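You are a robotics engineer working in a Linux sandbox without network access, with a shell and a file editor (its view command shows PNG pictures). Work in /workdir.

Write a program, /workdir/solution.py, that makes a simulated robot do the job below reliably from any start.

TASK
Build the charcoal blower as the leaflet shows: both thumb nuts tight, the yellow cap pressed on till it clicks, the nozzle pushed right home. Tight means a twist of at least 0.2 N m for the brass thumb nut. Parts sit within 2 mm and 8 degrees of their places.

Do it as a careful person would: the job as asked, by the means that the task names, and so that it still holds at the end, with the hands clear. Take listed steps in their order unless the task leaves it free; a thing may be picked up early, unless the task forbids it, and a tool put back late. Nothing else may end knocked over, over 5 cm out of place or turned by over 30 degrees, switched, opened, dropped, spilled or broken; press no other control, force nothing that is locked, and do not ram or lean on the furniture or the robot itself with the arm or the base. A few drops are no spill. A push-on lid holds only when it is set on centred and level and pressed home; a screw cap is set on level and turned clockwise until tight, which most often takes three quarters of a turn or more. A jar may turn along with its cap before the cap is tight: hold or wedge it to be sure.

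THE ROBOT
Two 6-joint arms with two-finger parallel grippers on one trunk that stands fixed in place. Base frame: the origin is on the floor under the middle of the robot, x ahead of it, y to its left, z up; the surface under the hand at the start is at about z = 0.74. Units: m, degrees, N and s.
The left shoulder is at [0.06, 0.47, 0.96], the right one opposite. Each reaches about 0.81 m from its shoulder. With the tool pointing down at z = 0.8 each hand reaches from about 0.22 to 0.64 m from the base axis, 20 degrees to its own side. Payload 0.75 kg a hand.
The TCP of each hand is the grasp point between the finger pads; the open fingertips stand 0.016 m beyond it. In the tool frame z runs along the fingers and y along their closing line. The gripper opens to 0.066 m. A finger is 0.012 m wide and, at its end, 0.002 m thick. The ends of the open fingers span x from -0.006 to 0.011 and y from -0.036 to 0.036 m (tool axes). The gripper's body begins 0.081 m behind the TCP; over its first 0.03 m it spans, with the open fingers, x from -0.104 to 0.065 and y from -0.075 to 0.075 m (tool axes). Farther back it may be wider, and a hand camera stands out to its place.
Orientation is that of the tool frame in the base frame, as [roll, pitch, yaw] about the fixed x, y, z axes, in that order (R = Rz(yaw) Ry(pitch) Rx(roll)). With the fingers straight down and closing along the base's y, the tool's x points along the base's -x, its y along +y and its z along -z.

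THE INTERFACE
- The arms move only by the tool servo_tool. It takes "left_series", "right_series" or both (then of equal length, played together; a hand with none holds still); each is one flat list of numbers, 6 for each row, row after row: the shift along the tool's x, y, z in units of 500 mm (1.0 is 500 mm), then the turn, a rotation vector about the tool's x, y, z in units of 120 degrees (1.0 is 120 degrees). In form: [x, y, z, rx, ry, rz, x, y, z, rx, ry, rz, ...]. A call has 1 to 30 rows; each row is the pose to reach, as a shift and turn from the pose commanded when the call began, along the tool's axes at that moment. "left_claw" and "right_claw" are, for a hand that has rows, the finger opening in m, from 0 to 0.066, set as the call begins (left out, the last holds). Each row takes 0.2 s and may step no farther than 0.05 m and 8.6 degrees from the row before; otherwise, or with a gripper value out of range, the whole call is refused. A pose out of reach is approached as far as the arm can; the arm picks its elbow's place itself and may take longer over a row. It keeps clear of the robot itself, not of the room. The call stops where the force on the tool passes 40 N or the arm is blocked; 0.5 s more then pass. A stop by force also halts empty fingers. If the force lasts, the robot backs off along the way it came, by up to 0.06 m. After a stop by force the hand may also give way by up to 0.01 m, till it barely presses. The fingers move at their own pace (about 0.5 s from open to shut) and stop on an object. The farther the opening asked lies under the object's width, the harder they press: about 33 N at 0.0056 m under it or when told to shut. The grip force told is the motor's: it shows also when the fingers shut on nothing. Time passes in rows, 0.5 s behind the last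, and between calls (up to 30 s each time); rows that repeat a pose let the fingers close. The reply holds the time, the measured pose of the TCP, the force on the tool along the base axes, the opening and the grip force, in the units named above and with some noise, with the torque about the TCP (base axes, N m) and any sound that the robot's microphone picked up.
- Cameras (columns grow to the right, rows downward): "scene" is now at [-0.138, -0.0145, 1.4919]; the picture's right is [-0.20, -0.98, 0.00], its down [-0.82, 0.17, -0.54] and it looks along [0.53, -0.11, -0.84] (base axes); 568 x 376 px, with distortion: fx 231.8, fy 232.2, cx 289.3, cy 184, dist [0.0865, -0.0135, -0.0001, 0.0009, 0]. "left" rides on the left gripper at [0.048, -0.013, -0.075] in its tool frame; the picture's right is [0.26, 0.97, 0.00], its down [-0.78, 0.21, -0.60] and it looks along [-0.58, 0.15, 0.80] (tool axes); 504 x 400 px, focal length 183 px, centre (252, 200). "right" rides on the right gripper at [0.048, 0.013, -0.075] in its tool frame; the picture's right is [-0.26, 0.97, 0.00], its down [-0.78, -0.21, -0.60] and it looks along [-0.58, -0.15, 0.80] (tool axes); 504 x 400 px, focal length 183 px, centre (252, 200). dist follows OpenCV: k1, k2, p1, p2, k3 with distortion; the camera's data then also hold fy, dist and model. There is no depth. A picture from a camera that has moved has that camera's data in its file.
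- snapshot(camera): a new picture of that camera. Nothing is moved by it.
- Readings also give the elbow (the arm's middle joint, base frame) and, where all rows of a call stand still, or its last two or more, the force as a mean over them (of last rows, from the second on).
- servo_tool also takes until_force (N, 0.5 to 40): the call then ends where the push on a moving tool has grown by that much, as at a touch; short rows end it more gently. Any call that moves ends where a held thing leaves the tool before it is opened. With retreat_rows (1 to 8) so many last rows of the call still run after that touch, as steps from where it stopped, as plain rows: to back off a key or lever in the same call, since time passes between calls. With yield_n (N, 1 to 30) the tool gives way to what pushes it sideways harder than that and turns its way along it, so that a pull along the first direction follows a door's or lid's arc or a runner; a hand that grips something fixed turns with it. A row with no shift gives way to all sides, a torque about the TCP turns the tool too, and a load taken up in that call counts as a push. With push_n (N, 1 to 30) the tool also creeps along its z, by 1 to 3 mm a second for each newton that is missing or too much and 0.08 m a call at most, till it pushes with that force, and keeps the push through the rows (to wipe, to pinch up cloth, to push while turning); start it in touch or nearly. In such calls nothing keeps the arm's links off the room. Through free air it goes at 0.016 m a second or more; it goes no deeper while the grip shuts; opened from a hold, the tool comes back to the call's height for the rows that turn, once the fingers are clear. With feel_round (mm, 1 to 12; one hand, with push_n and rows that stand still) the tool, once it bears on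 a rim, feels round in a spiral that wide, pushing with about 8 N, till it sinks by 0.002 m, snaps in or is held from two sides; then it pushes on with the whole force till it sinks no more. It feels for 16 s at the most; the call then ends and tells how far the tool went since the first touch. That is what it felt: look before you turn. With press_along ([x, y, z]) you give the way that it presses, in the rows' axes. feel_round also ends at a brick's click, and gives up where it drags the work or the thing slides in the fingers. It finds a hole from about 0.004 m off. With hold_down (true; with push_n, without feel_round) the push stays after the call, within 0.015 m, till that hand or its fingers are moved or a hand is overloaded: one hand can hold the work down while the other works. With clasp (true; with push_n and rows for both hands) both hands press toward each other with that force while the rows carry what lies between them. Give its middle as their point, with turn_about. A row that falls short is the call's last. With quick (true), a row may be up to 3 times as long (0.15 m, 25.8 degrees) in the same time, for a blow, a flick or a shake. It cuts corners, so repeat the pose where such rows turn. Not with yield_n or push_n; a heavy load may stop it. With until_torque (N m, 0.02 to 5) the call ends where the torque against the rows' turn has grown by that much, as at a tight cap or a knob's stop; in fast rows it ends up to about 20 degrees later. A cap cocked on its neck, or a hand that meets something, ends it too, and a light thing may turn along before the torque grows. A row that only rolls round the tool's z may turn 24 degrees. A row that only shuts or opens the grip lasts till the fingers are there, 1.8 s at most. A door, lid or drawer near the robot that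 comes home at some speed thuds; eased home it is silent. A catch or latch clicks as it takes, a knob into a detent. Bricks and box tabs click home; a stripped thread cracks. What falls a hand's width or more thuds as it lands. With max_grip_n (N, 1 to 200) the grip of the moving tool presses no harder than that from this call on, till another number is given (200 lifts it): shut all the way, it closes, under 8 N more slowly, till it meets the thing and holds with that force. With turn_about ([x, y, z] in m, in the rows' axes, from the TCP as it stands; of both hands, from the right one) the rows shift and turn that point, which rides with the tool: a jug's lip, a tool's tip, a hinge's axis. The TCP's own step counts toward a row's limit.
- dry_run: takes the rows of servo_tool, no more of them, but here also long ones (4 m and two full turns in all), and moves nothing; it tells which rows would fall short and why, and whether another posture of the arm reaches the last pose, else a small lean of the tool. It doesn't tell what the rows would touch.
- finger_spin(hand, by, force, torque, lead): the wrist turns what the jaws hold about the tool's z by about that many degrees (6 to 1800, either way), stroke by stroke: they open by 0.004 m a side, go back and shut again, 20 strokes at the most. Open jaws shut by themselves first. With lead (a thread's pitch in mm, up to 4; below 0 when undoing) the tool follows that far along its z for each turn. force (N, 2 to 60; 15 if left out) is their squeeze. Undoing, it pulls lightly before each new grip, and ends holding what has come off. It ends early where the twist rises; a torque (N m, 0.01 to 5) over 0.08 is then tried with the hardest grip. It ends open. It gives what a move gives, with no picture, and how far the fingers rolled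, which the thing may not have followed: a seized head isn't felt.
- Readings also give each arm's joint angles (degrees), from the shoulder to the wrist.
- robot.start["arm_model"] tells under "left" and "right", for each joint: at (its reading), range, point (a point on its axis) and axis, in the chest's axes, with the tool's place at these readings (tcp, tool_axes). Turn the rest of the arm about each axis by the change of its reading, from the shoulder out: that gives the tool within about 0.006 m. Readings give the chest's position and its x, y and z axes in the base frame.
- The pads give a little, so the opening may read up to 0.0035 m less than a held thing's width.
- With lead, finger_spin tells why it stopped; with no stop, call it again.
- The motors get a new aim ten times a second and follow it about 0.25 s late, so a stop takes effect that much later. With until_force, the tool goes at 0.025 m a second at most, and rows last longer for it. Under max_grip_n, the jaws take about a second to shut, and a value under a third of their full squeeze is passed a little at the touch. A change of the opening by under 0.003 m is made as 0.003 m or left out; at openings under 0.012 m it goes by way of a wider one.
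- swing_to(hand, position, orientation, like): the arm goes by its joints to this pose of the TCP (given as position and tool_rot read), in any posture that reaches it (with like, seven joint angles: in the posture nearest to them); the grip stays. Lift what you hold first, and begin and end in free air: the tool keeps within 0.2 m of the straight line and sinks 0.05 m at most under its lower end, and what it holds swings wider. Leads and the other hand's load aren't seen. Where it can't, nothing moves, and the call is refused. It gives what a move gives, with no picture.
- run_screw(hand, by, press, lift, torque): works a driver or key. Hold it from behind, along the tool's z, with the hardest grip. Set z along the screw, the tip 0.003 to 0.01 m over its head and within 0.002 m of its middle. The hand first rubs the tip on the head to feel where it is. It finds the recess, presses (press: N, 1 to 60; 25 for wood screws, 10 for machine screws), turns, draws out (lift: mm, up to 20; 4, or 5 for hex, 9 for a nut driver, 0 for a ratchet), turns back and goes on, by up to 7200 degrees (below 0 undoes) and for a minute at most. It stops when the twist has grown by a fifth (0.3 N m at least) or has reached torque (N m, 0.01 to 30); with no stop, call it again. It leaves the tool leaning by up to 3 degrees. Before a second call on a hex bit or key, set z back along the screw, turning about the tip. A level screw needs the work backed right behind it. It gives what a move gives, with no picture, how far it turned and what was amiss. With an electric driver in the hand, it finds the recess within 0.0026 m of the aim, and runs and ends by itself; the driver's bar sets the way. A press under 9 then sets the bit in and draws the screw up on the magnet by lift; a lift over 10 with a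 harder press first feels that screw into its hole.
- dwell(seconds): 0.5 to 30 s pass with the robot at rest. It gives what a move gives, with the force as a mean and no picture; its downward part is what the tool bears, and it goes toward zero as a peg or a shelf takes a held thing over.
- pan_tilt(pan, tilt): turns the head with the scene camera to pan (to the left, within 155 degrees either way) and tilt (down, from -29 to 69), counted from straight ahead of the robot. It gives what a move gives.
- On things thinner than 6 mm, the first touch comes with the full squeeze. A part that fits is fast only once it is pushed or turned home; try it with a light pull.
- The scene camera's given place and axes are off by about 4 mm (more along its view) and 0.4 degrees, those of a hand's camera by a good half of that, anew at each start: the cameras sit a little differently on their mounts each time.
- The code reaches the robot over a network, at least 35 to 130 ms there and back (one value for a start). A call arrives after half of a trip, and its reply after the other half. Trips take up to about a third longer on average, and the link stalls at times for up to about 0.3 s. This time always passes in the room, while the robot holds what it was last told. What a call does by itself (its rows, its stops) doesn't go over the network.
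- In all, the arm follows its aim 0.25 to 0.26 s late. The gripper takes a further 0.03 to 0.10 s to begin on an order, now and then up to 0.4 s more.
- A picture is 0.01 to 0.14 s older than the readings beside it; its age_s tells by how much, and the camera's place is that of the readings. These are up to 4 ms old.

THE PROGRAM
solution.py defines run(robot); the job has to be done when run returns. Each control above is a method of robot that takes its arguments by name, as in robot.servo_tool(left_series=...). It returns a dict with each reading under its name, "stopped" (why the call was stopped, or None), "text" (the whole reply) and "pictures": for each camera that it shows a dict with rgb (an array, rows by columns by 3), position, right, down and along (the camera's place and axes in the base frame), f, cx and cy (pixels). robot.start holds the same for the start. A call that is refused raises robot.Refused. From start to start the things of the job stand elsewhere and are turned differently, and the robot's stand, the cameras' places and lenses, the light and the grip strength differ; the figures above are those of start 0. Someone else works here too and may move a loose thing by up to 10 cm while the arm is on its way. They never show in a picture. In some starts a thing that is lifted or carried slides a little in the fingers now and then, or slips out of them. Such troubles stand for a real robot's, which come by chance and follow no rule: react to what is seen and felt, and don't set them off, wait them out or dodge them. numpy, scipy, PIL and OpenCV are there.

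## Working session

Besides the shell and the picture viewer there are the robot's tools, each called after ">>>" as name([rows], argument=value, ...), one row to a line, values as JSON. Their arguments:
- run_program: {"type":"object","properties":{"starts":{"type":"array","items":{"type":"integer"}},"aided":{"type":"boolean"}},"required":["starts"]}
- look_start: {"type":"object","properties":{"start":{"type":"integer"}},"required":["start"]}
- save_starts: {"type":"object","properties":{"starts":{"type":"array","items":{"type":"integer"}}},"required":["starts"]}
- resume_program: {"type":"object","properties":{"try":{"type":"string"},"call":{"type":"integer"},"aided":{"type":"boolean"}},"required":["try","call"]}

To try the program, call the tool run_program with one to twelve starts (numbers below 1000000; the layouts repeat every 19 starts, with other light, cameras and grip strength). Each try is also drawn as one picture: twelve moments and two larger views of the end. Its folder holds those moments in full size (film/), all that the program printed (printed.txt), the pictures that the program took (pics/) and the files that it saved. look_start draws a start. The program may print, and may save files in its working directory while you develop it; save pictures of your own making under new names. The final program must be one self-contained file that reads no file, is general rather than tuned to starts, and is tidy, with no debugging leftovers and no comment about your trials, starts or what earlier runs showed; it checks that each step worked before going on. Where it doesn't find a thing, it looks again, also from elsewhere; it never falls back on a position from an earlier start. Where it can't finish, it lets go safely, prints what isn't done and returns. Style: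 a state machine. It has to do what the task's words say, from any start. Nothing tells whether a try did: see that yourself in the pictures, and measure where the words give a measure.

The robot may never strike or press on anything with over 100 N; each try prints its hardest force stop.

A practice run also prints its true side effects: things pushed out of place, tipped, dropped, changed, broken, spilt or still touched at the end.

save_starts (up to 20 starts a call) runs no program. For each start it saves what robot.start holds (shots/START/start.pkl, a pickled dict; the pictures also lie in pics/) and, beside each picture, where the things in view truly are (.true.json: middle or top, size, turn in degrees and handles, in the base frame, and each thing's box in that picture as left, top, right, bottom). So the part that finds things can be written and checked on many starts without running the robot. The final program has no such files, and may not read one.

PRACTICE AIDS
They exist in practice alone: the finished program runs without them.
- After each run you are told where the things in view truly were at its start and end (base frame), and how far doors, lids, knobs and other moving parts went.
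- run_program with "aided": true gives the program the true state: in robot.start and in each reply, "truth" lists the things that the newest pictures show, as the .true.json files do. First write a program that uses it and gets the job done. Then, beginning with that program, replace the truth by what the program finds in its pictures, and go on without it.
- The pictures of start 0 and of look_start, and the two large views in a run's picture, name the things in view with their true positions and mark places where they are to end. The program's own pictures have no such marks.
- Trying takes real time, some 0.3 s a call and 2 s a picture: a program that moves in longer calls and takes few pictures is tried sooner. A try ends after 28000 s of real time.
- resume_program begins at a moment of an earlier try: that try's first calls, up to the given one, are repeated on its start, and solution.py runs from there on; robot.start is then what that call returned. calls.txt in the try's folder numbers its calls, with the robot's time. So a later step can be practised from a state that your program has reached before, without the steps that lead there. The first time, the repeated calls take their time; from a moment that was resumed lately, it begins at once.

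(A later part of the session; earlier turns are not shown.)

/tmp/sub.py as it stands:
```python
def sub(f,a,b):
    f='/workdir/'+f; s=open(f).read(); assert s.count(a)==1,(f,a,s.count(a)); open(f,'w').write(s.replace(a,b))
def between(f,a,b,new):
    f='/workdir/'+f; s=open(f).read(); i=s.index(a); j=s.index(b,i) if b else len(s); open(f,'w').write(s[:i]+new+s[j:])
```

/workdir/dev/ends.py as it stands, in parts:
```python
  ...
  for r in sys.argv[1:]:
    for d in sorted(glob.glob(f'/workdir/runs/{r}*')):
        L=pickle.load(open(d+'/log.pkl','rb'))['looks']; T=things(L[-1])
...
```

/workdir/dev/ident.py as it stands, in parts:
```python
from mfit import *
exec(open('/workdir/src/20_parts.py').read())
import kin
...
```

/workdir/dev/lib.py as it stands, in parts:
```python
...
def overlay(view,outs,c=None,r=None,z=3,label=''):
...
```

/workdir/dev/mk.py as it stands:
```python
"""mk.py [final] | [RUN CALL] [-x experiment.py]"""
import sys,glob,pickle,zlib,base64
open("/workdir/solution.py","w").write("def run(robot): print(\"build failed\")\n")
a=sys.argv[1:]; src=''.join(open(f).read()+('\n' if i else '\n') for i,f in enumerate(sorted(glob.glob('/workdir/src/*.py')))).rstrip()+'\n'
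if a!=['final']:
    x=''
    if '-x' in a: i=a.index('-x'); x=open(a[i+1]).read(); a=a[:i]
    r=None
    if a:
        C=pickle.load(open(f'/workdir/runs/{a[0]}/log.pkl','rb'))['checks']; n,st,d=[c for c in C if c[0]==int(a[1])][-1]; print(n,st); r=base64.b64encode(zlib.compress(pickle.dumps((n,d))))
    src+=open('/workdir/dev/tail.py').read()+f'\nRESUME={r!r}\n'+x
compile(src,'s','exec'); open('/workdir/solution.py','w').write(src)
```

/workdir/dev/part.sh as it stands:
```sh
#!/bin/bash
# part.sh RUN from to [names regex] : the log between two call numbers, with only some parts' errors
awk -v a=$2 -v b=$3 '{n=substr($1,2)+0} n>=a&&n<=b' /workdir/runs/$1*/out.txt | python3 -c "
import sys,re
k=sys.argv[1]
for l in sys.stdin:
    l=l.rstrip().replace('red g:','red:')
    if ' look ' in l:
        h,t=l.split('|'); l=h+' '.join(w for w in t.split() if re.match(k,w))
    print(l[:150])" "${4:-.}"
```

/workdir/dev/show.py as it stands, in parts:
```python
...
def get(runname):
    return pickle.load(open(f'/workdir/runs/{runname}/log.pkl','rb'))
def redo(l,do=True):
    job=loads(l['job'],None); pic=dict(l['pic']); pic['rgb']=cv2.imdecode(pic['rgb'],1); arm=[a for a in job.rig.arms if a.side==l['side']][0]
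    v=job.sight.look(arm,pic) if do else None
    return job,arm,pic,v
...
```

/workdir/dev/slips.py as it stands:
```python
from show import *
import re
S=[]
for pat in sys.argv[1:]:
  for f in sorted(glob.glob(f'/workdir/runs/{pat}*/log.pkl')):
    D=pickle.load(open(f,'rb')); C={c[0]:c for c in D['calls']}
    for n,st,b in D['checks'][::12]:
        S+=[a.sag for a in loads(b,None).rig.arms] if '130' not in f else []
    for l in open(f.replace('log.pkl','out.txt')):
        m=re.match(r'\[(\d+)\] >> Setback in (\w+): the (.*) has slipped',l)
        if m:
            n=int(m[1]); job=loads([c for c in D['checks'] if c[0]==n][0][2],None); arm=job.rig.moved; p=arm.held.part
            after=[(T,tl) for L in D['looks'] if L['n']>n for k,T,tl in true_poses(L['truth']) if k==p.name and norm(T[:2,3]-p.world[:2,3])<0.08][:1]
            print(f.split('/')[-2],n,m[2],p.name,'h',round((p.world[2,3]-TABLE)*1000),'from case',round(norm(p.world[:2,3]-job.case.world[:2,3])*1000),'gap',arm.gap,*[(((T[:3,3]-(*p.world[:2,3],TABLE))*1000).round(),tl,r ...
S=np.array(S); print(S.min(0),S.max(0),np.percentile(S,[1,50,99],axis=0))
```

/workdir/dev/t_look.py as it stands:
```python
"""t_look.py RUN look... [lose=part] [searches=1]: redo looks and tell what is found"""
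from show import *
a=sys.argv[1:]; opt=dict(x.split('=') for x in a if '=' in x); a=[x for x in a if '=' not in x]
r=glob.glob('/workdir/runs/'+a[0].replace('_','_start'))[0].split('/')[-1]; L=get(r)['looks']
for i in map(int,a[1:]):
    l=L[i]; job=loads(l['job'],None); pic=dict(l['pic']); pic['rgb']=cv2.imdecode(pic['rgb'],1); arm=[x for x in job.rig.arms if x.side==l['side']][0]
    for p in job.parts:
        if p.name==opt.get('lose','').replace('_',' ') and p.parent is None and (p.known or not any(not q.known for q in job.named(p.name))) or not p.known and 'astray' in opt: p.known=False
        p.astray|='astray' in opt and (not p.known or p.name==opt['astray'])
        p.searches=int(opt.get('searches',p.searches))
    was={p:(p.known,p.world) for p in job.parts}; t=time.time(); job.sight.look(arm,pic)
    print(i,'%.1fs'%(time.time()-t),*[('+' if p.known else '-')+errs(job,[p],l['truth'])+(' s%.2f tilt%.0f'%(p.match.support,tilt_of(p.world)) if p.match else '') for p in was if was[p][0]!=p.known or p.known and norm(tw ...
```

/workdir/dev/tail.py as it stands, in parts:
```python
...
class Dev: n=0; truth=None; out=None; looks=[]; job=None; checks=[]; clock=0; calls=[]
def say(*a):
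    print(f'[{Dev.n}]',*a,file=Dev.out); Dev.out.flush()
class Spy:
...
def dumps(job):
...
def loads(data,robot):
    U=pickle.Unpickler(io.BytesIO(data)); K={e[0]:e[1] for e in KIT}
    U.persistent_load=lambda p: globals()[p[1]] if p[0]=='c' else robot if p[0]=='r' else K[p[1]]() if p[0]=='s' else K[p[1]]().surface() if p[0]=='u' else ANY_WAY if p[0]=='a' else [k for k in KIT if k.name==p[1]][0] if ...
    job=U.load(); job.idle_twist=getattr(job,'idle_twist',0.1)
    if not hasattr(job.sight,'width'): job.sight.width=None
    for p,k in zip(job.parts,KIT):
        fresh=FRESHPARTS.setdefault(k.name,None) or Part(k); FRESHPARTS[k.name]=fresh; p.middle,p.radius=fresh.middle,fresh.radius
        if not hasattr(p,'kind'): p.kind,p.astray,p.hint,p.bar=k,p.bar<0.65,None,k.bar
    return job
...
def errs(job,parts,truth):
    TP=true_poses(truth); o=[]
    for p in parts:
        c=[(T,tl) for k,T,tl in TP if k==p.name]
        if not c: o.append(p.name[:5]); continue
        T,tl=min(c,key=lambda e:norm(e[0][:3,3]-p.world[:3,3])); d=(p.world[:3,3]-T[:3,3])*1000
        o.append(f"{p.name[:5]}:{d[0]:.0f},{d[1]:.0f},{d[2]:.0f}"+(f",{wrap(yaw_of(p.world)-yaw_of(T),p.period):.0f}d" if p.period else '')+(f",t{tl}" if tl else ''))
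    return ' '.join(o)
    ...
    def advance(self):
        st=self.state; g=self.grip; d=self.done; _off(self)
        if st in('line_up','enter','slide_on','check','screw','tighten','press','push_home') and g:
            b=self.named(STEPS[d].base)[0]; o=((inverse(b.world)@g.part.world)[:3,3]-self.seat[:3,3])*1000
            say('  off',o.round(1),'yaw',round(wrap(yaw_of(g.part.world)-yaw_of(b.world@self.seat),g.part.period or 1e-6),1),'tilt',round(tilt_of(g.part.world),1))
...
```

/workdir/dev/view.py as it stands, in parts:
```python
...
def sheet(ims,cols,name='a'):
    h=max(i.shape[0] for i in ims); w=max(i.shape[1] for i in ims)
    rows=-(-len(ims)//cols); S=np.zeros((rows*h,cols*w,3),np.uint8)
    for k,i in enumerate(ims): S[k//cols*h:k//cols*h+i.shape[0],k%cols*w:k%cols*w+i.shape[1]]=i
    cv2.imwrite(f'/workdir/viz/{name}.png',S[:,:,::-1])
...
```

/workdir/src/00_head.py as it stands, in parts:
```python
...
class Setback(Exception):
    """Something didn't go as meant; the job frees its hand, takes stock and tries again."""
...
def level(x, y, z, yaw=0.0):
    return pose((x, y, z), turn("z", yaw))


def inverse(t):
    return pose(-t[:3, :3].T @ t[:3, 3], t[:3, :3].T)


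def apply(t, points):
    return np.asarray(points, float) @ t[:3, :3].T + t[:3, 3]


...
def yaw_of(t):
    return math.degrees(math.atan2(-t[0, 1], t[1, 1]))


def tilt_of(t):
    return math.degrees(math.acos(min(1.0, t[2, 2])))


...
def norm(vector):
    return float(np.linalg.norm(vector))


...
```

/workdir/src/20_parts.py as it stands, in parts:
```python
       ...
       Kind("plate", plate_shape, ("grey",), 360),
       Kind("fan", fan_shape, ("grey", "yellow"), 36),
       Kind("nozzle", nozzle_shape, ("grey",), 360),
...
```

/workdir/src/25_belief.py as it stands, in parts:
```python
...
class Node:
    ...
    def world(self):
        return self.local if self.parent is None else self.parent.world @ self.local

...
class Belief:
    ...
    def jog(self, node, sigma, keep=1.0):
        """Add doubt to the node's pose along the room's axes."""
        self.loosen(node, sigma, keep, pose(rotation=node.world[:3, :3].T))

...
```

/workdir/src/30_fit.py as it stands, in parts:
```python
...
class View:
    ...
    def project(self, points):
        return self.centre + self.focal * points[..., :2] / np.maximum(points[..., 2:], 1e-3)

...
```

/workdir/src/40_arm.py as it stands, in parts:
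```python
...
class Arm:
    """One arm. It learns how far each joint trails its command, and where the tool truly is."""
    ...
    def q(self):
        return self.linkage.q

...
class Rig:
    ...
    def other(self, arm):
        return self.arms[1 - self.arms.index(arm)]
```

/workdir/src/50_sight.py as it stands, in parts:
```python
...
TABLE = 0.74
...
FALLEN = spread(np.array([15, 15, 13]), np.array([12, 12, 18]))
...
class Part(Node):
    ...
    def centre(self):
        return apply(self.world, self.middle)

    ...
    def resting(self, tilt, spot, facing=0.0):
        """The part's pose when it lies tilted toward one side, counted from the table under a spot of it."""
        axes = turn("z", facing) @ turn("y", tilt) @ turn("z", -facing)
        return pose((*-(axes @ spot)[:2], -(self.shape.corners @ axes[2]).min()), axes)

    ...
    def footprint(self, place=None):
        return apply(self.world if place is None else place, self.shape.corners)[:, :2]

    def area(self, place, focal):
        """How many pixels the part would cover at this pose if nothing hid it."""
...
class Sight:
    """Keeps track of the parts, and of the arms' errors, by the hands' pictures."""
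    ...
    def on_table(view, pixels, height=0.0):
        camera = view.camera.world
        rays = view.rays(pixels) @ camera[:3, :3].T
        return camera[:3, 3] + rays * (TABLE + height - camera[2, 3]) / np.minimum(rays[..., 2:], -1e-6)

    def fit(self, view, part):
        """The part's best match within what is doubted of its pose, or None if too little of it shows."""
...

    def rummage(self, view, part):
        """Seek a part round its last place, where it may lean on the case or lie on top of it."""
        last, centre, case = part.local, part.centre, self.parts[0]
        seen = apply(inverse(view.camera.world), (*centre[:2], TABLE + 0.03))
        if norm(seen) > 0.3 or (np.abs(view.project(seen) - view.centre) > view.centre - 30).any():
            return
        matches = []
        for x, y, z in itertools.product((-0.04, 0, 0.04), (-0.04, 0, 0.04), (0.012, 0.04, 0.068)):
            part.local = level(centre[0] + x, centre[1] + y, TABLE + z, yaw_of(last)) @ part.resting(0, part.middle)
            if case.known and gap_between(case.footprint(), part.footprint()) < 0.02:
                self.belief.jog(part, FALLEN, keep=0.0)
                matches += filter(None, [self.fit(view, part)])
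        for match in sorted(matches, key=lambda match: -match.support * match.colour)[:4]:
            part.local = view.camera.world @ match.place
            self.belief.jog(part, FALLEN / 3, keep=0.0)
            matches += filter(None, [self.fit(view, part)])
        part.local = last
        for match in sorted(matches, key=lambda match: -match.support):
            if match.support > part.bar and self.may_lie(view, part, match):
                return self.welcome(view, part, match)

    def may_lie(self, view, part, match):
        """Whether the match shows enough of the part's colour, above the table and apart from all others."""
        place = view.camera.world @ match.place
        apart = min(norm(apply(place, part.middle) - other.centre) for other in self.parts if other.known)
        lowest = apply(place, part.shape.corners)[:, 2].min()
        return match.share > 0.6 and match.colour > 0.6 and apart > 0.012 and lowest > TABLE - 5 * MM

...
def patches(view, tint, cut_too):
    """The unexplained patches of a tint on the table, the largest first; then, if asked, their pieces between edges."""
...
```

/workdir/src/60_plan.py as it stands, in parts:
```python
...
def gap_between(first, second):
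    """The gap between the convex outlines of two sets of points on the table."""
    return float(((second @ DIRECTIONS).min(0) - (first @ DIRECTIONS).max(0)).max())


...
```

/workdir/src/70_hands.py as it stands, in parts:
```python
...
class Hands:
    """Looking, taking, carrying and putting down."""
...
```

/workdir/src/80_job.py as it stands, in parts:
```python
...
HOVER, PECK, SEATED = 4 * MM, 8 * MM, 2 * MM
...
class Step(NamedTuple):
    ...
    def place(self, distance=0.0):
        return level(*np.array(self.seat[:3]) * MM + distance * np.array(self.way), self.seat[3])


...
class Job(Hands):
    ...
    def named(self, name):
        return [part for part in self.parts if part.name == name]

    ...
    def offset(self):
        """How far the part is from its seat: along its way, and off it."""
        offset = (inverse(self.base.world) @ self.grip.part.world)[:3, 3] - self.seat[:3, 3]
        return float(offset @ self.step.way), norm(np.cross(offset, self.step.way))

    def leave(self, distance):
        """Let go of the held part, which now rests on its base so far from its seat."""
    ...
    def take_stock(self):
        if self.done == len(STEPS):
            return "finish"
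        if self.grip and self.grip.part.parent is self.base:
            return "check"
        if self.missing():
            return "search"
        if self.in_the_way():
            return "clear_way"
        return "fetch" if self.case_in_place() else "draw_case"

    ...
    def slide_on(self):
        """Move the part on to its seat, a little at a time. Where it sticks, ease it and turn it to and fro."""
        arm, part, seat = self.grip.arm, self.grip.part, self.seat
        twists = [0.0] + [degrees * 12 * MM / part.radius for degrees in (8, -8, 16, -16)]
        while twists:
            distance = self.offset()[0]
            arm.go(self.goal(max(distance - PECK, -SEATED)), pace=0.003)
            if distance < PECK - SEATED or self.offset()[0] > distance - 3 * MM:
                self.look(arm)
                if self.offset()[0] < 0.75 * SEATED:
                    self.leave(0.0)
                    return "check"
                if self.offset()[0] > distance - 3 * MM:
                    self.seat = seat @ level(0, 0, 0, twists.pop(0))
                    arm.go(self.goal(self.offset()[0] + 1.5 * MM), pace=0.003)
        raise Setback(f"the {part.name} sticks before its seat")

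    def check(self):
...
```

View /workdir/viz/a.png

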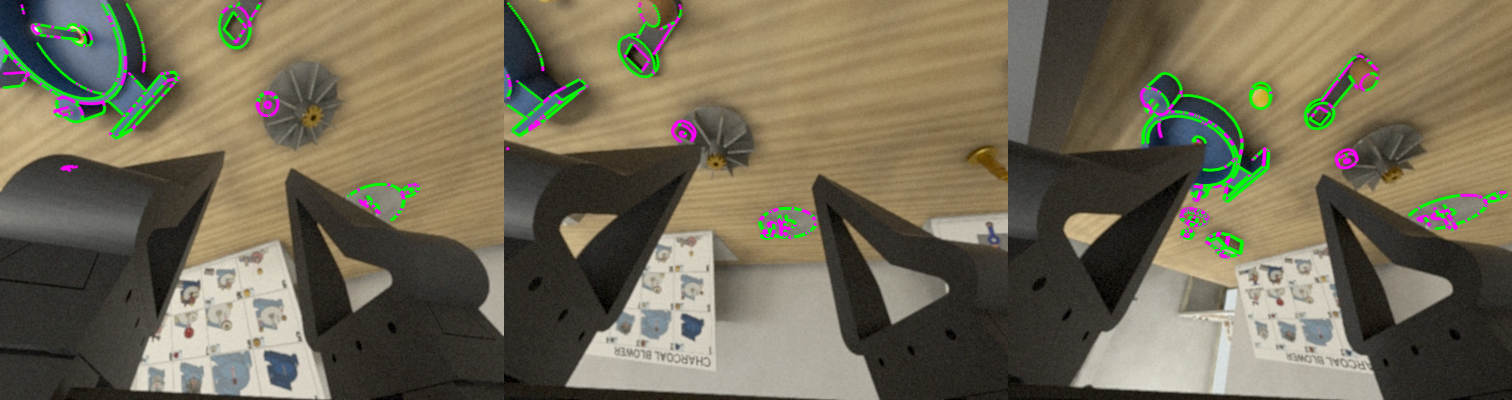

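```bash
cd /workdir; cat > /tmp/e.py <<'E'
from sub import *
between('src/50_sight.py',"    def rummage(","        for match in sorted(matches, key=lambda match: -match.support * match.colour)",'''    def rummage(self, view, part):
        """Seek a part that may lean on another or lie on top of it."""
        last, matches = part.local, []
        others = [other.footprint() for other in self.parts if other is not part and other.world[2, 3] > TABLE / 2]
        for spot in self.hiding_places(view, part):
            part.local = level(*spot, yaw_of(last)) @ part.resting(0, part.middle)
            if min(gap_between(other, part.footprint()) for other in others) < 0.02:
                self.belief.jog(part, FALLEN, keep=0.0)
                matches += filter(None, [self.fit(view, part)])
''')
sub('src/50_sight.py',"    def may_lie(",'''    def hiding_places(self, view, part):
        """Spots in near view where a fallen part may be: round its last place, and at patches of its colour."""
        heights, into = (0.012, 0.04, 0.068), inverse(view.camera.world)
        spots = [(*(part.centre[:2] + (x, y)), TABLE + z)
                 for x, y, z in itertools.product((-0.04, 0, 0.04), (-0.04, 0, 0.04), heights)]
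        for patch, z in itertools.product(patches(view, part.tints[0], cut_too=False), heights):
            x, y, _ = self.on_table(view, np.argwhere(patch).mean(0)[::-1], z + part.middle[2] / 2)
            if 0.2 < patch.sum() / part.area(into @ level(x, y, TABLE + z), view.focal) < 2:
                spots.append((x, y, TABLE + z))
        return [spot for spot, seen in zip(spots, apply(into, spots))
                if norm(seen) < 0.3 and (np.abs(view.project(seen) - view.centre) < view.centre - 30).all()]

    def may_lie(''')
E
PYTHONPATH=/tmp python3 /tmp/e.py; sed -n '/def rummage/,/def hiding/p' src/50_sight.py; cd dev; python3 t_look.py 045_151 58 59 60 61 62 63 64 65; python3 t_look.py 040_135 59 62 astray=plate;  python3 t_look.py 037_124 104 108 astray=nut
```

```text
    def rummage(self, view, part):
        """Seek a part that may lean on another or lie on top of it."""
        last, matches = part.local, []
        others = [other.footprint() for other in self.parts if other is not part and other.world[2, 3] > TABLE / 2]
        for spot in self.hiding_places(view, part):
            part.local = level(*spot, yaw_of(last)) @ part.resting(0, part.middle)
            if min(gap_between(other, part.footprint()) for other in others) < 0.02:
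                self.belief.jog(part, FALLEN, keep=0.0)
                matches += filter(None, [self.fit(view, part)])
        for match in sorted(matches, key=lambda match: -match.support * match.colour)[:4]:
            part.local = view.camera.world @ match.place
            self.belief.jog(part, FALLEN / 3, keep=0.0)
            matches += filter(None, [self.fit(view, part)])
        part.local = last
        for match in sorted(matches, key=lambda match: -match.support):
            if match.support > part.bar and self.may_lie(view, part, match):
                return self.welcome(view, part, match)

    def hiding_places(self, view, part):
58 11.2s
59 12.2s
60 10.4s +fan:4,-4,13,-1d,t10 s0.60 tilt10
61 5.0s
62 9.5s
63 8.2s
64 0.4s
65 0.1s
59 6.7s +plate:-10,-10,27,0d,t22 s0.78 tilt22
62 4.3s +plate:-10,-9,27,-0d,t22 s0.85 tilt22
104 0.7s +nut:7,4,-0,t180 s0.79 tilt0
108 1.0s +nut:12,5,15,t180 s0.79 tilt180
```

```bash
cd /workdir; dev/part.sh 045_start159 140 232 '.' | cut -c1-130 | grep -v "settle failed" | sed -n '10,62p'
```

```text
[160]  look 47 l case:4,2,-0,-0d bush:5,2,0,t2
[165]  look 48 l case:4,2,-0,-0d bush:5,2,0,t1
[169] >> Setback in slide_on: the bush sticks before its seat.
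[169]   off [0.2 0.1 2.1] yaw -0.0 tilt 0.5
[169] == recover t=274
[172]  look 49 l case:4,2,0,-0d fan:5,3,-0,0d bush:5,3,3,t10
[177]  look 50 l fan:5,3,-0,0d bush:6,2,-0
[177] == take_stock t=288
[177] == fetch t=288
[177] take bush left lean 0 askew 0  [0.31 0.1 ]
[179]  look 51 l fan:5,3,-0,0d bush:5,2,-0
[182]  look 52 l case:4,2,0,-0d fan:5,3,-0,0d bush:5,2,-0
[185]   gap 14.9 of 16.0
[186] == line_up t=303
[188]  look 53 l case:4,2,0,-0d bush:5,2,1,t1
[190]  look 54 l case:4,2,0,-0d bush:5,2,-0,t1
[195]  look 55 l case:4,2,0,-0d bush:5,2,1,t1
[196]  look 56 l case:4,2,0,-0d bush:5,2,1,t1
[196]   off [-0.5 -0.1 59.2] yaw -0.0 tilt 0.3
[196] == enter t=312
[198]  look 57 l case:4,2,0,-0d bush:5,2,1,t6
[199]   off [-0.1  0.5 54.6] yaw -0.0 tilt 0.2
[199] == line_up t=317
[201]  look 58 l case:4,2,0,-0d bush:5,3,2,t9
[203]  look 59 l case:4,2,0,-0d bush:5,2,2,t1
[210]  look 60 l case:4,2,0,-0d bush:4,2,2,t1
[211]  look 61 l case:4,2,0,-0d bush:4,2,2,t1
[211]   off [-0.  -0.1 58.8] yaw -0.0 tilt 0.2
[211] == enter t=328
[213]  look 62 l case:4,2,0,-0d bush:4,2,1,t1
[213]   off [ 0.2 -0.2 48.2] yaw 0.0 tilt 0.2
[213] == slide_on t=332
[217] >> Setback in slide_on: the bush has slipped in the fingers.
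[217]   off [-0.2  0.7 15.1] yaw -0.0 tilt 0.1
[217] == recover t=338
[218] == take_stock t=340
[218] == check t=340
[220]  look 63 l case:4,2,0,-0d bush:5,2,-0
[220]   off [-0.  -0.   0.1] yaw 0.0 tilt 0.2
[220] == take_stock t=341
[220] == fetch t=341
[220] take fan left lean 0 askew 14  [0.33 0.21]
[222]  look 64 l fan:5,3,-0,0d
[225]  look 65 l fan:5,3,-0,0d
[228]   gap 22.7 of 22.8
[229] == line_up t=354
[231]  look 66 l case:4,2,0,-0d fan:5,2,-0,-0d,t1
```

```bash
cd /workdir/dev; cat > t_rum.py <<'E'
"""t_rum.py RUN part looks: best rummage candidates"""
from show import *
a=sys.argv[1:]; L=get(a[0])['looks']; ims=[]
_fit=Sight.fit; M=[]
def fit(self,v,p):
    m=_fit(self,v,p)
    if m and p.name==a[1] and not p.known: M.append((m,v.camera.world@m.place))
    return m
Sight.fit=fit
for i in map(int,a[2:]):
    M.clear(); job,arm,pic,v=redo(L[i]); p=job.named(a[1])[0]; o=[]
    M.sort(key=lambda e:-e[0].support)
    for m,w in M[:3]: p.local=w; o.append(f's{m.support:.2f} c{m.colour:.2f} h{m.share:.2f} tilt{tilt_of(w):.0f} '+errs(job,[p],L[i]['truth']))
    print(i,len(M),'bar %.2f'%p.bar,*o,sep=' | ')
    if M: m=M[0][0]; ims.append(overlay(v,[m.outline],v.project(apply(m.place,p.middle)),70,2.5,str(i)))
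sheet(ims,len(ims))
E
python3 t_rum.py 045_start151 fan 58 59 60 62
```

```text
58 | 35 | bar 0.59 | s0.54 c0.96 h0.99 tilt10 fan:4,-5,13,-0d,t10 | s0.54 c0.96 h1.00 tilt11 fan:4,-5,12,-0d,t10 | s0.54 c0.96 h1.00 tilt11 fan:4,-5,12,-1d,t10
59 | 36 | bar 0.59 | s0.56 c0.96 h0.99 tilt11 fan:4,-5,13,-0d,t10 | s0.56 c0.96 h1.00 tilt11 fan:4,-5,13,-0d,t10 | s0.56 c0.96 h1.00 tilt11 fan:4,-5,13,-0d,t10
60 | 34 | bar 0.59 | s0.60 c0.97 h1.00 tilt10 fan:4,-4,13,-1d,t10 | s0.59 c0.97 h1.00 tilt10 fan:4,-4,13,-1d,t10 | s0.59 c0.97 h1.00 tilt10 fan:4,-4,13,-1d,t10
62 | 36 | bar 0.59 | s0.53 c0.95 h0.88 tilt11 fan:5,-6,10,-1d,t10 | s0.53 c0.95 h0.87 tilt11 fan:6,-6,10,-1d,t10 | s0.53 c0.95 h0.87 tilt11 fan:6,-6,10,-1d,t10
```

View /workdir/viz/a.png

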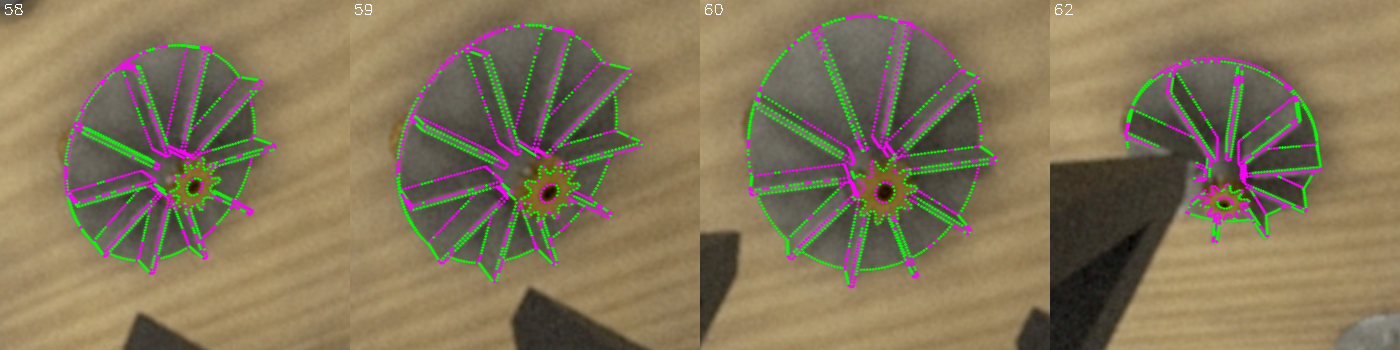

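```bash
cd /workdir/dev; cat > t_sup.py <<'E'
"""t_sup.py RUNS: supports of lying parts in the looks of fetch/clear_way"""
from show import *
import collections
R=collections.defaultdict(list)
_fit=Sight.fit; first_fit={}
def fit(self,v,p):
    m=_fit(self,v,p); first_fit.setdefault(p,m); return m
Sight.fit=fit; Sight.best_turn=lambda s,v,p,m:m; Sight.rummage=lambda *a:None; Sight.discover=lambda *a:None
for r in sys.argv[1:]:
  for d in sorted(glob.glob(f'/workdir/runs/{r}*')):
    L=get(d.split('/')[-1])['looks']
    for i,l in enumerate(L):
        if l['state'] not in('fetch','clear_way','draw_case') or i%2: continue
        first_fit.clear(); job,arm,pic,v=redo(l)
        for p,m in first_fit.items():
            if m and p.parent is None and m.share>0.7:
                e=[abs(float(x)) for x in errs(job,[p],l['truth']).replace('d',' ').split(':')[-1].replace(',',' ').split()[:2] if x[0] in '-0123456789']
                if e and max(e)<16 and m.surprise<4: R[p.name,norm(m.place[:3,3])<0.2].append((round(m.support,2),d[-3:],i))
for k,v in sorted(R.items()): v.sort(); print(k,len(v),np.percentile([x[0] for x in v],[2,10,50,90]).round(2),v[:3])
E
(python3 t_sup.py 044 > /tmp/a.txt &  python3 t_sup.py 045 > /tmp/b.txt; wait); cat /tmp/a.txt /tmp/b.txt | sort | cut -c1-130
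```

```text
('bush', False) 22 [0.3  0.45 0.7  0.81] [(0.2, '147', 54), (0.44, '141', 22), (0.45, '141', 18)]
('bush', False) 27 [0.46 0.53 0.69 0.78] [(0.45, '151', 32), (0.46, '151', 36), (0.48, '158', 20)]
('bush', True) 28 [0.72 0.75 0.79 0.83] [(0.7, '159', 52), (0.74, '149', 30), (0.74, '159', 28)]
('bush', True) 31 [0.69 0.73 0.78 0.85] [(0.67, '144', 42), (0.71, '144', 90), (0.71, '146', 20)]
('cap', False) 33 [0.61 0.67 0.79 0.83] [(0.57, '154', 30), (0.64, '158', 96), (0.67, '158', 60)]
('cap', False) 34 [0.59 0.66 0.76 0.82] [(0.58, '139', 92), (0.6, '139', 64), (0.66, '143', 20)]
('cap', True) 50 [0.74 0.79 0.84 0.9 ] [(0.69, '145', 24), (0.74, '146', 138), (0.77, '138', 132)]
('cap', True) 58 [0.74 0.78 0.84 0.88] [(0.74, '149', 22), (0.74, '158', 160), (0.77, '155', 24)]
('case', False) 19 [0.6  0.64 0.74 0.79] [(0.58, '141', 94), (0.63, '147', 40), (0.64, '146', 18)]
('case', False) 24 [0.61 0.65 0.74 0.8 ] [(0.58, '151', 38), (0.64, '149', 104), (0.64, '158', 28)]
('case', True) 10 [0.75 0.77 0.81 0.86] [(0.75, '144', 48), (0.77, '140', 26), (0.77, '141', 34)]
('case', True) 9 [0.76 0.77 0.8  0.86] [(0.76, '159', 24), (0.77, '151', 44), (0.78, '159', 26)]
('crank', False) 27 [0.66 0.68 0.76 0.83] [(0.65, '158', 96), (0.66, '158', 138), (0.67, '158', 134)]
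('crank', False) 37 [0.43 0.65 0.77 0.84] [(0.26, '147', 88), (0.49, '147', 46), (0.6, '147', 38)]
('crank', True) 24 [0.71 0.76 0.81 0.86] [(0.68, '151', 36), (0.74, '156', 132), (0.75, '153', 110)]
('crank', True) 26 [0.71 0.74 0.82 0.86] [(0.7, '144', 140), (0.72, '140', 126), (0.73, '147', 148)]
('cream gear', False) 30 [0.42 0.46 0.63 0.79] [(0.38, '158', 20), (0.45, '154', 30), (0.45, '158', 26)]
('cream gear', False) 44 [0.3  0.38 0.52 0.81] [(0.29, '141', 18), (0.3, '141', 34), (0.34, '141', 24)]
('cream gear', True) 27 [0.8  0.81 0.85 0.87] [(0.78, '155', 30), (0.81, '158', 120), (0.81, '159', 16)]
('cream gear', True) 29 [0.59 0.77 0.83 0.89] [(0.42, '141', 96), (0.72, '142', 112), (0.76, '144', 158)]
('fan', False) 3 [0.61 0.63 0.74 0.78] [(0.6, '143', 28), (0.74, '146', 38), (0.79, '138', 20)]
('fan', False) 9 [0.61 0.63 0.68 0.74] [(0.61, '155', 24), (0.64, '150', 36), (0.66, '154', 18)]
('fan', True) 14 [0.64 0.71 0.75 0.82] [(0.61, '151', 56), (0.71, '149', 24), (0.71, '155', 34)]
('fan', True) 15 [0.66 0.67 0.75 0.8 ] [(0.66, '141', 50), (0.67, '139', 24), (0.67, '147', 66)]
('nozzle', False) 48 [0.53 0.58 0.69 0.77] [(0.52, '157', 20), (0.53, '151', 34), (0.55, '158', 96)]
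('nozzle', False) 51 [0.54 0.58 0.66 0.78] [(0.52, '146', 110), (0.54, '147', 38), (0.55, '146', 106)]
('nozzle', True) 16 [0.59 0.68 0.81 0.9 ] [(0.55, '144', 200), (0.67, '146', 148), (0.7, '143', 158)]
('nozzle', True) 19 [0.67 0.7  0.81 0.92] [(0.65, '158', 174), (0.7, '153', 156), (0.7, '154', 120)]
('nut', False) 24 [0.64 0.71 0.79 0.84] [(0.63, '152', 36), (0.65, '151', 34), (0.71, '154', 30)]
('nut', False) 40 [0.53 0.69 0.8  0.86] [(0.44, '144', 52), (0.56, '146', 24), (0.64, '147', 70)]
('nut', True) 77 [0.69 0.73 0.8  0.85] [(0.69, '141', 26), (0.69, '144', 42), (0.69, '147', 88)]
('nut', True) 81 [0.71 0.75 0.8  0.86] [(0.7, '154', 64), (0.71, '152', 32), (0.71, '158', 100)]
('plate', False) 12 [0.48 0.51 0.66 0.79] [(0.47, '140', 18), (0.51, '147', 54), (0.52, '147', 34)]
('plate', False) 14 [0.47 0.57 0.68 0.76] [(0.44, '158', 32), (0.56, '155', 24), (0.59, '151', 56)]
('plate', True) 13 [0.74 0.78 0.82 0.86] [(0.73, '154', 52), (0.78, '154', 54), (0.78, '159', 80)]
('plate', True) 9 [0.64 0.72 0.82 0.84] [(0.62, '142', 58), (0.75, '147', 78), (0.79, '139', 60)]
('red gear', False) 29 [0.38 0.41 0.63 0.72] [(0.37, '141', 18), (0.39, '141', 24), (0.41, '141', 34)]
('red gear', False) 29 [0.41 0.52 0.65 0.78] [(0.39, '151', 32), (0.43, '151', 36), (0.49, '154', 30)]
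('red gear', True) 30 [0.75 0.76 0.82 0.85] [(0.74, '156', 20), (0.75, '158', 138), (0.76, '155', 124)]
('red gear', True) 33 [0.65 0.7  0.8  0.87] [(0.65, '146', 106), (0.65, '146', 110), (0.67, '147', 34)]
```

```bash
cd /workdir; cat > /tmp/e.py <<'E'
from sub import *
sub('src/20_parts.py','''("grey", "yellow"), 36),''','''("grey", "yellow"), 36, 0.53),''')
sub('src/80_job.py','''        raise Setback(f"the {part.name} sticks before its seat")
''','''        if self.offset()[0] > 2 * SEATED:
            raise Setback(f"the {part.name} sticks before its seat")
        self.leave(self.offset()[0])
        return "check"
''')
sub('dev/tail.py',"p.middle,p.radius=fresh.middle,fresh.radius","p.middle,p.radius=fresh.middle,fresh.radius; p.bar=min(p.bar,k.bar)")
E
PYTHONPATH=/tmp python3 /tmp/e.py; cat > /tmp/x.py <<'E'
def experiment(job):
    while job.state and job.done<4 and Dev.n<900:
        Dev.checks.append((Dev.n,job.state,dumps(job))); say('==',job.state,f't={Dev.clock:.0f}')
        job.advance()
    job.state='finish'
E
python3 dev/mk.py 045_start151 204 -x /tmp/x.py
```

```text
204 recover
```

>>> resume_program(try="045_start151", call=204, aided=true)

```text
start 151: the program ran to its end; ended at 744 s after 247 calls; force stops 0; side effects: none; picture: runs/046_start151/film.png
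truly, at the start (base frame, m): bronze bush middle [0.545, -0.389, 0.745], turned 66.0 degrees; fan wheel middle [0.505, 0.241, 0.761], turned -65.0 degrees; blower side plate middle [0.709, 0.245, 0.765], turned 73.0 degrees; cream double gear middle [0.586, -0.281, 0.75], turned 91.0 degrees; red crank gear middle [0.413, -0.194, 0.75], turned -59.0 degrees; blower crank middle [0.415, 0.007, 0.761], turned 81.0 degrees; blower nozzle middle [0.532, -0.215, 0.757], turned -179.0 degrees; brass thumb nut middle [0.447, 0.143, 0.747], turned -107.0 degrees; brass thumb nut middle [0.463, -0.077, 0.747], turned 32.0 degrees; yellow crank cap middle [0.313, -0.032, 0.747], turned -158.0 degrees; blue blower case middle [0.587, -0.045, 0.77], turned -90.0 degrees
truly, at the end (base frame, m): fan wheel middle [0.298, 0.001, 0.776], turned -121.0 degrees; blower side plate middle [0.293, -0.006, 0.805], turned -86.0 degrees; cream double gear middle [0.586, -0.281, 0.75], turned 91.0 degrees; red crank gear middle [0.413, -0.194, 0.75], turned -59.0 degrees; blower crank middle [0.357, 0.164, 0.762], turned 113.0 degrees; blower nozzle middle [0.532, -0.215, 0.757], turned -179.0 degrees; brass thumb nut middle [0.236, 0.037, 0.791], turned 153.0 degrees; brass thumb nut middle [0.447, -0.275, 0.747], turned 13.0 degrees; yellow crank cap middle [0.305, 0.101, 0.747], turned -157.0 degrees; blue faucet lever middle [0.478, 0.502, 0.746], turned -140.0 degrees; blue gland nut middle [0.46, 0.59, 0.748], turned -90.0 degrees; brass spindle middle [0.57, 0.51, 0.766], turned -90.0 degrees; black seat ring middle [0.55, 0.58, 0.745], turned -90.0 degrees
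```

```bash
cd /workdir; python3 dev/brief.py 046 | sed 's/ sf//g; s/ <line_up@[0-9]*>/ ^/g' | grep -v '^ *$'; head -12 runs/046_start151/out.txt | cut -c1-120
```

```text
046_start151 <recover@204> fan plat LEFT {fetch: plate has slipped in fingers.} <recover@260> <search@263> plat plat nut tq 
   [451] >> Not done: the nut, the cream gear, the red gear, the crank, the cap, the nozzle.
   [451] done real 251 sim 744 looks 46
[204] == recover t=0
[207]  look 0 l +fan | fan:4,-5,13,-0d,t10
[207] == take_stock t=348
[207] == fetch t=348
[207] take fan left lean 0 askew 23  [0.48 0.17]
[209]  look 1 l | fan:4,-6,13,-0d,t10
[213]  look 2 l | fan:4,-6,13,-0d,t10 nut:7,-3,2,t10
[216]   gap 22.9 of 22.8
[217] == line_up t=373
[219]  look 3 l | case:3,-2,0,-1d fan:4,-1,1,-1d,t1
[221]  look 4 l | case:3,-2,0,-1d fan:4,-1,0,-1d
[224]  look 5 l | case:3,-2,0,-1d fan:3,-2,-0,-1d
```

```bash
cd /workdir/dev; python3 slips.py 044 045 | cut -c1-200; cat > /tmp/drop.py <<'E'
def experiment(job):
    rng=np.random.default_rng(int(abs(job.rig.arms[0].q.sum()*1e4))%100000); _play=Arm.play; _lift=Hands.lift; Dev.armed=False
    def lift(self,g):
        _lift(self,g); Dev.armed=rng.random()<0.33
    Hands.lift=lift
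    def play(self,commands,claw=None,**o):
        if Dev.armed and self.held and len(commands)>4:
            Dev.armed=False; k=int(rng.integers(1,min(len(commands)-2,16))); g=self.held
            _play(self,commands[:k]); say('DROP',g.part.name,'height',round((g.part.world[2,3]-TABLE)*1000)); self.held=None
            try: _play(self,commands[k:k+4],claw=self.gap+0.008)
            except Setback: pass
            self.held=g; _play(self,[self.command]*3,claw=0.0); return _play(self,commands[k+4:] or commands[-1:])
        return _play(self,commands,claw,**o)
    Arm.play=play
E
cd ..; python3 dev/mk.py -x /tmp/drop.py
```

```text
044_start146 547 line_up red gear h 100 from case 244 gap 0.0 (array([-8.,  4.,  0.]), 0, 97)
044_start147 85 clear_way red gear h 20 from case 280 gap 0.0 (array([-34.,  20.,   0.]), 0, -169)
044_start147 229 line_up fan h 83 from case 185 gap 0.0 (array([-6., 39.,  0.]), 0, -138)
045_start149 328 fetch nut h 17 from case 199 gap 0.0 (array([5., 0., 0.]), 0, -60)
045_start149 349 line_up nut h 82 from case 143 gap 0.0 (array([-12., -23.,   0.]), 180, 11)
045_start151 204 line_up fan h 85 from case 198 gap 0.0 (array([29., 53., -4.]), 10, -54)
045_start153 87 clear_way crank h 26 from case 369 gap 0.0 (array([-3.,  2.,  0.]), 0, -4)
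045_start158 285 line_up nut h 80 from case 91 gap 0.0 (array([15., 15.,  0.]), 0, 84)
045_start158 607 line_up red gear h 82 from case 281 gap 0.0 (array([3., 2., 0.]), 0, 1)
045_start159 48 clear_way cream gear h 1 from case 299 gap 0.0 (array([-4., -1.,  0.]), 0, -180)
045_start159 217 slide_on bush h 20 from case 1 gap 0.0065 (array([-5., -3.,  5.]), 0, -154)
045_start160 700 line_up red gear h 113 from case 300 gap 0.0 (array([-1.,  2.,  0.]), 0, -176)
[-0.44 -0.2  -0.49 -0.78 -0.66 -0.63] [0.47 1.79 1.2  0.68 0.81 0.46] [[-0.37  0.2  -0.08 -0.48 -0.35 -0.42]
 [ 0.    1.06  0.45  0.    0.08 -0.  ]
 [ 0.34  1.66  0.97  0.47  0.56  0.35]]
```

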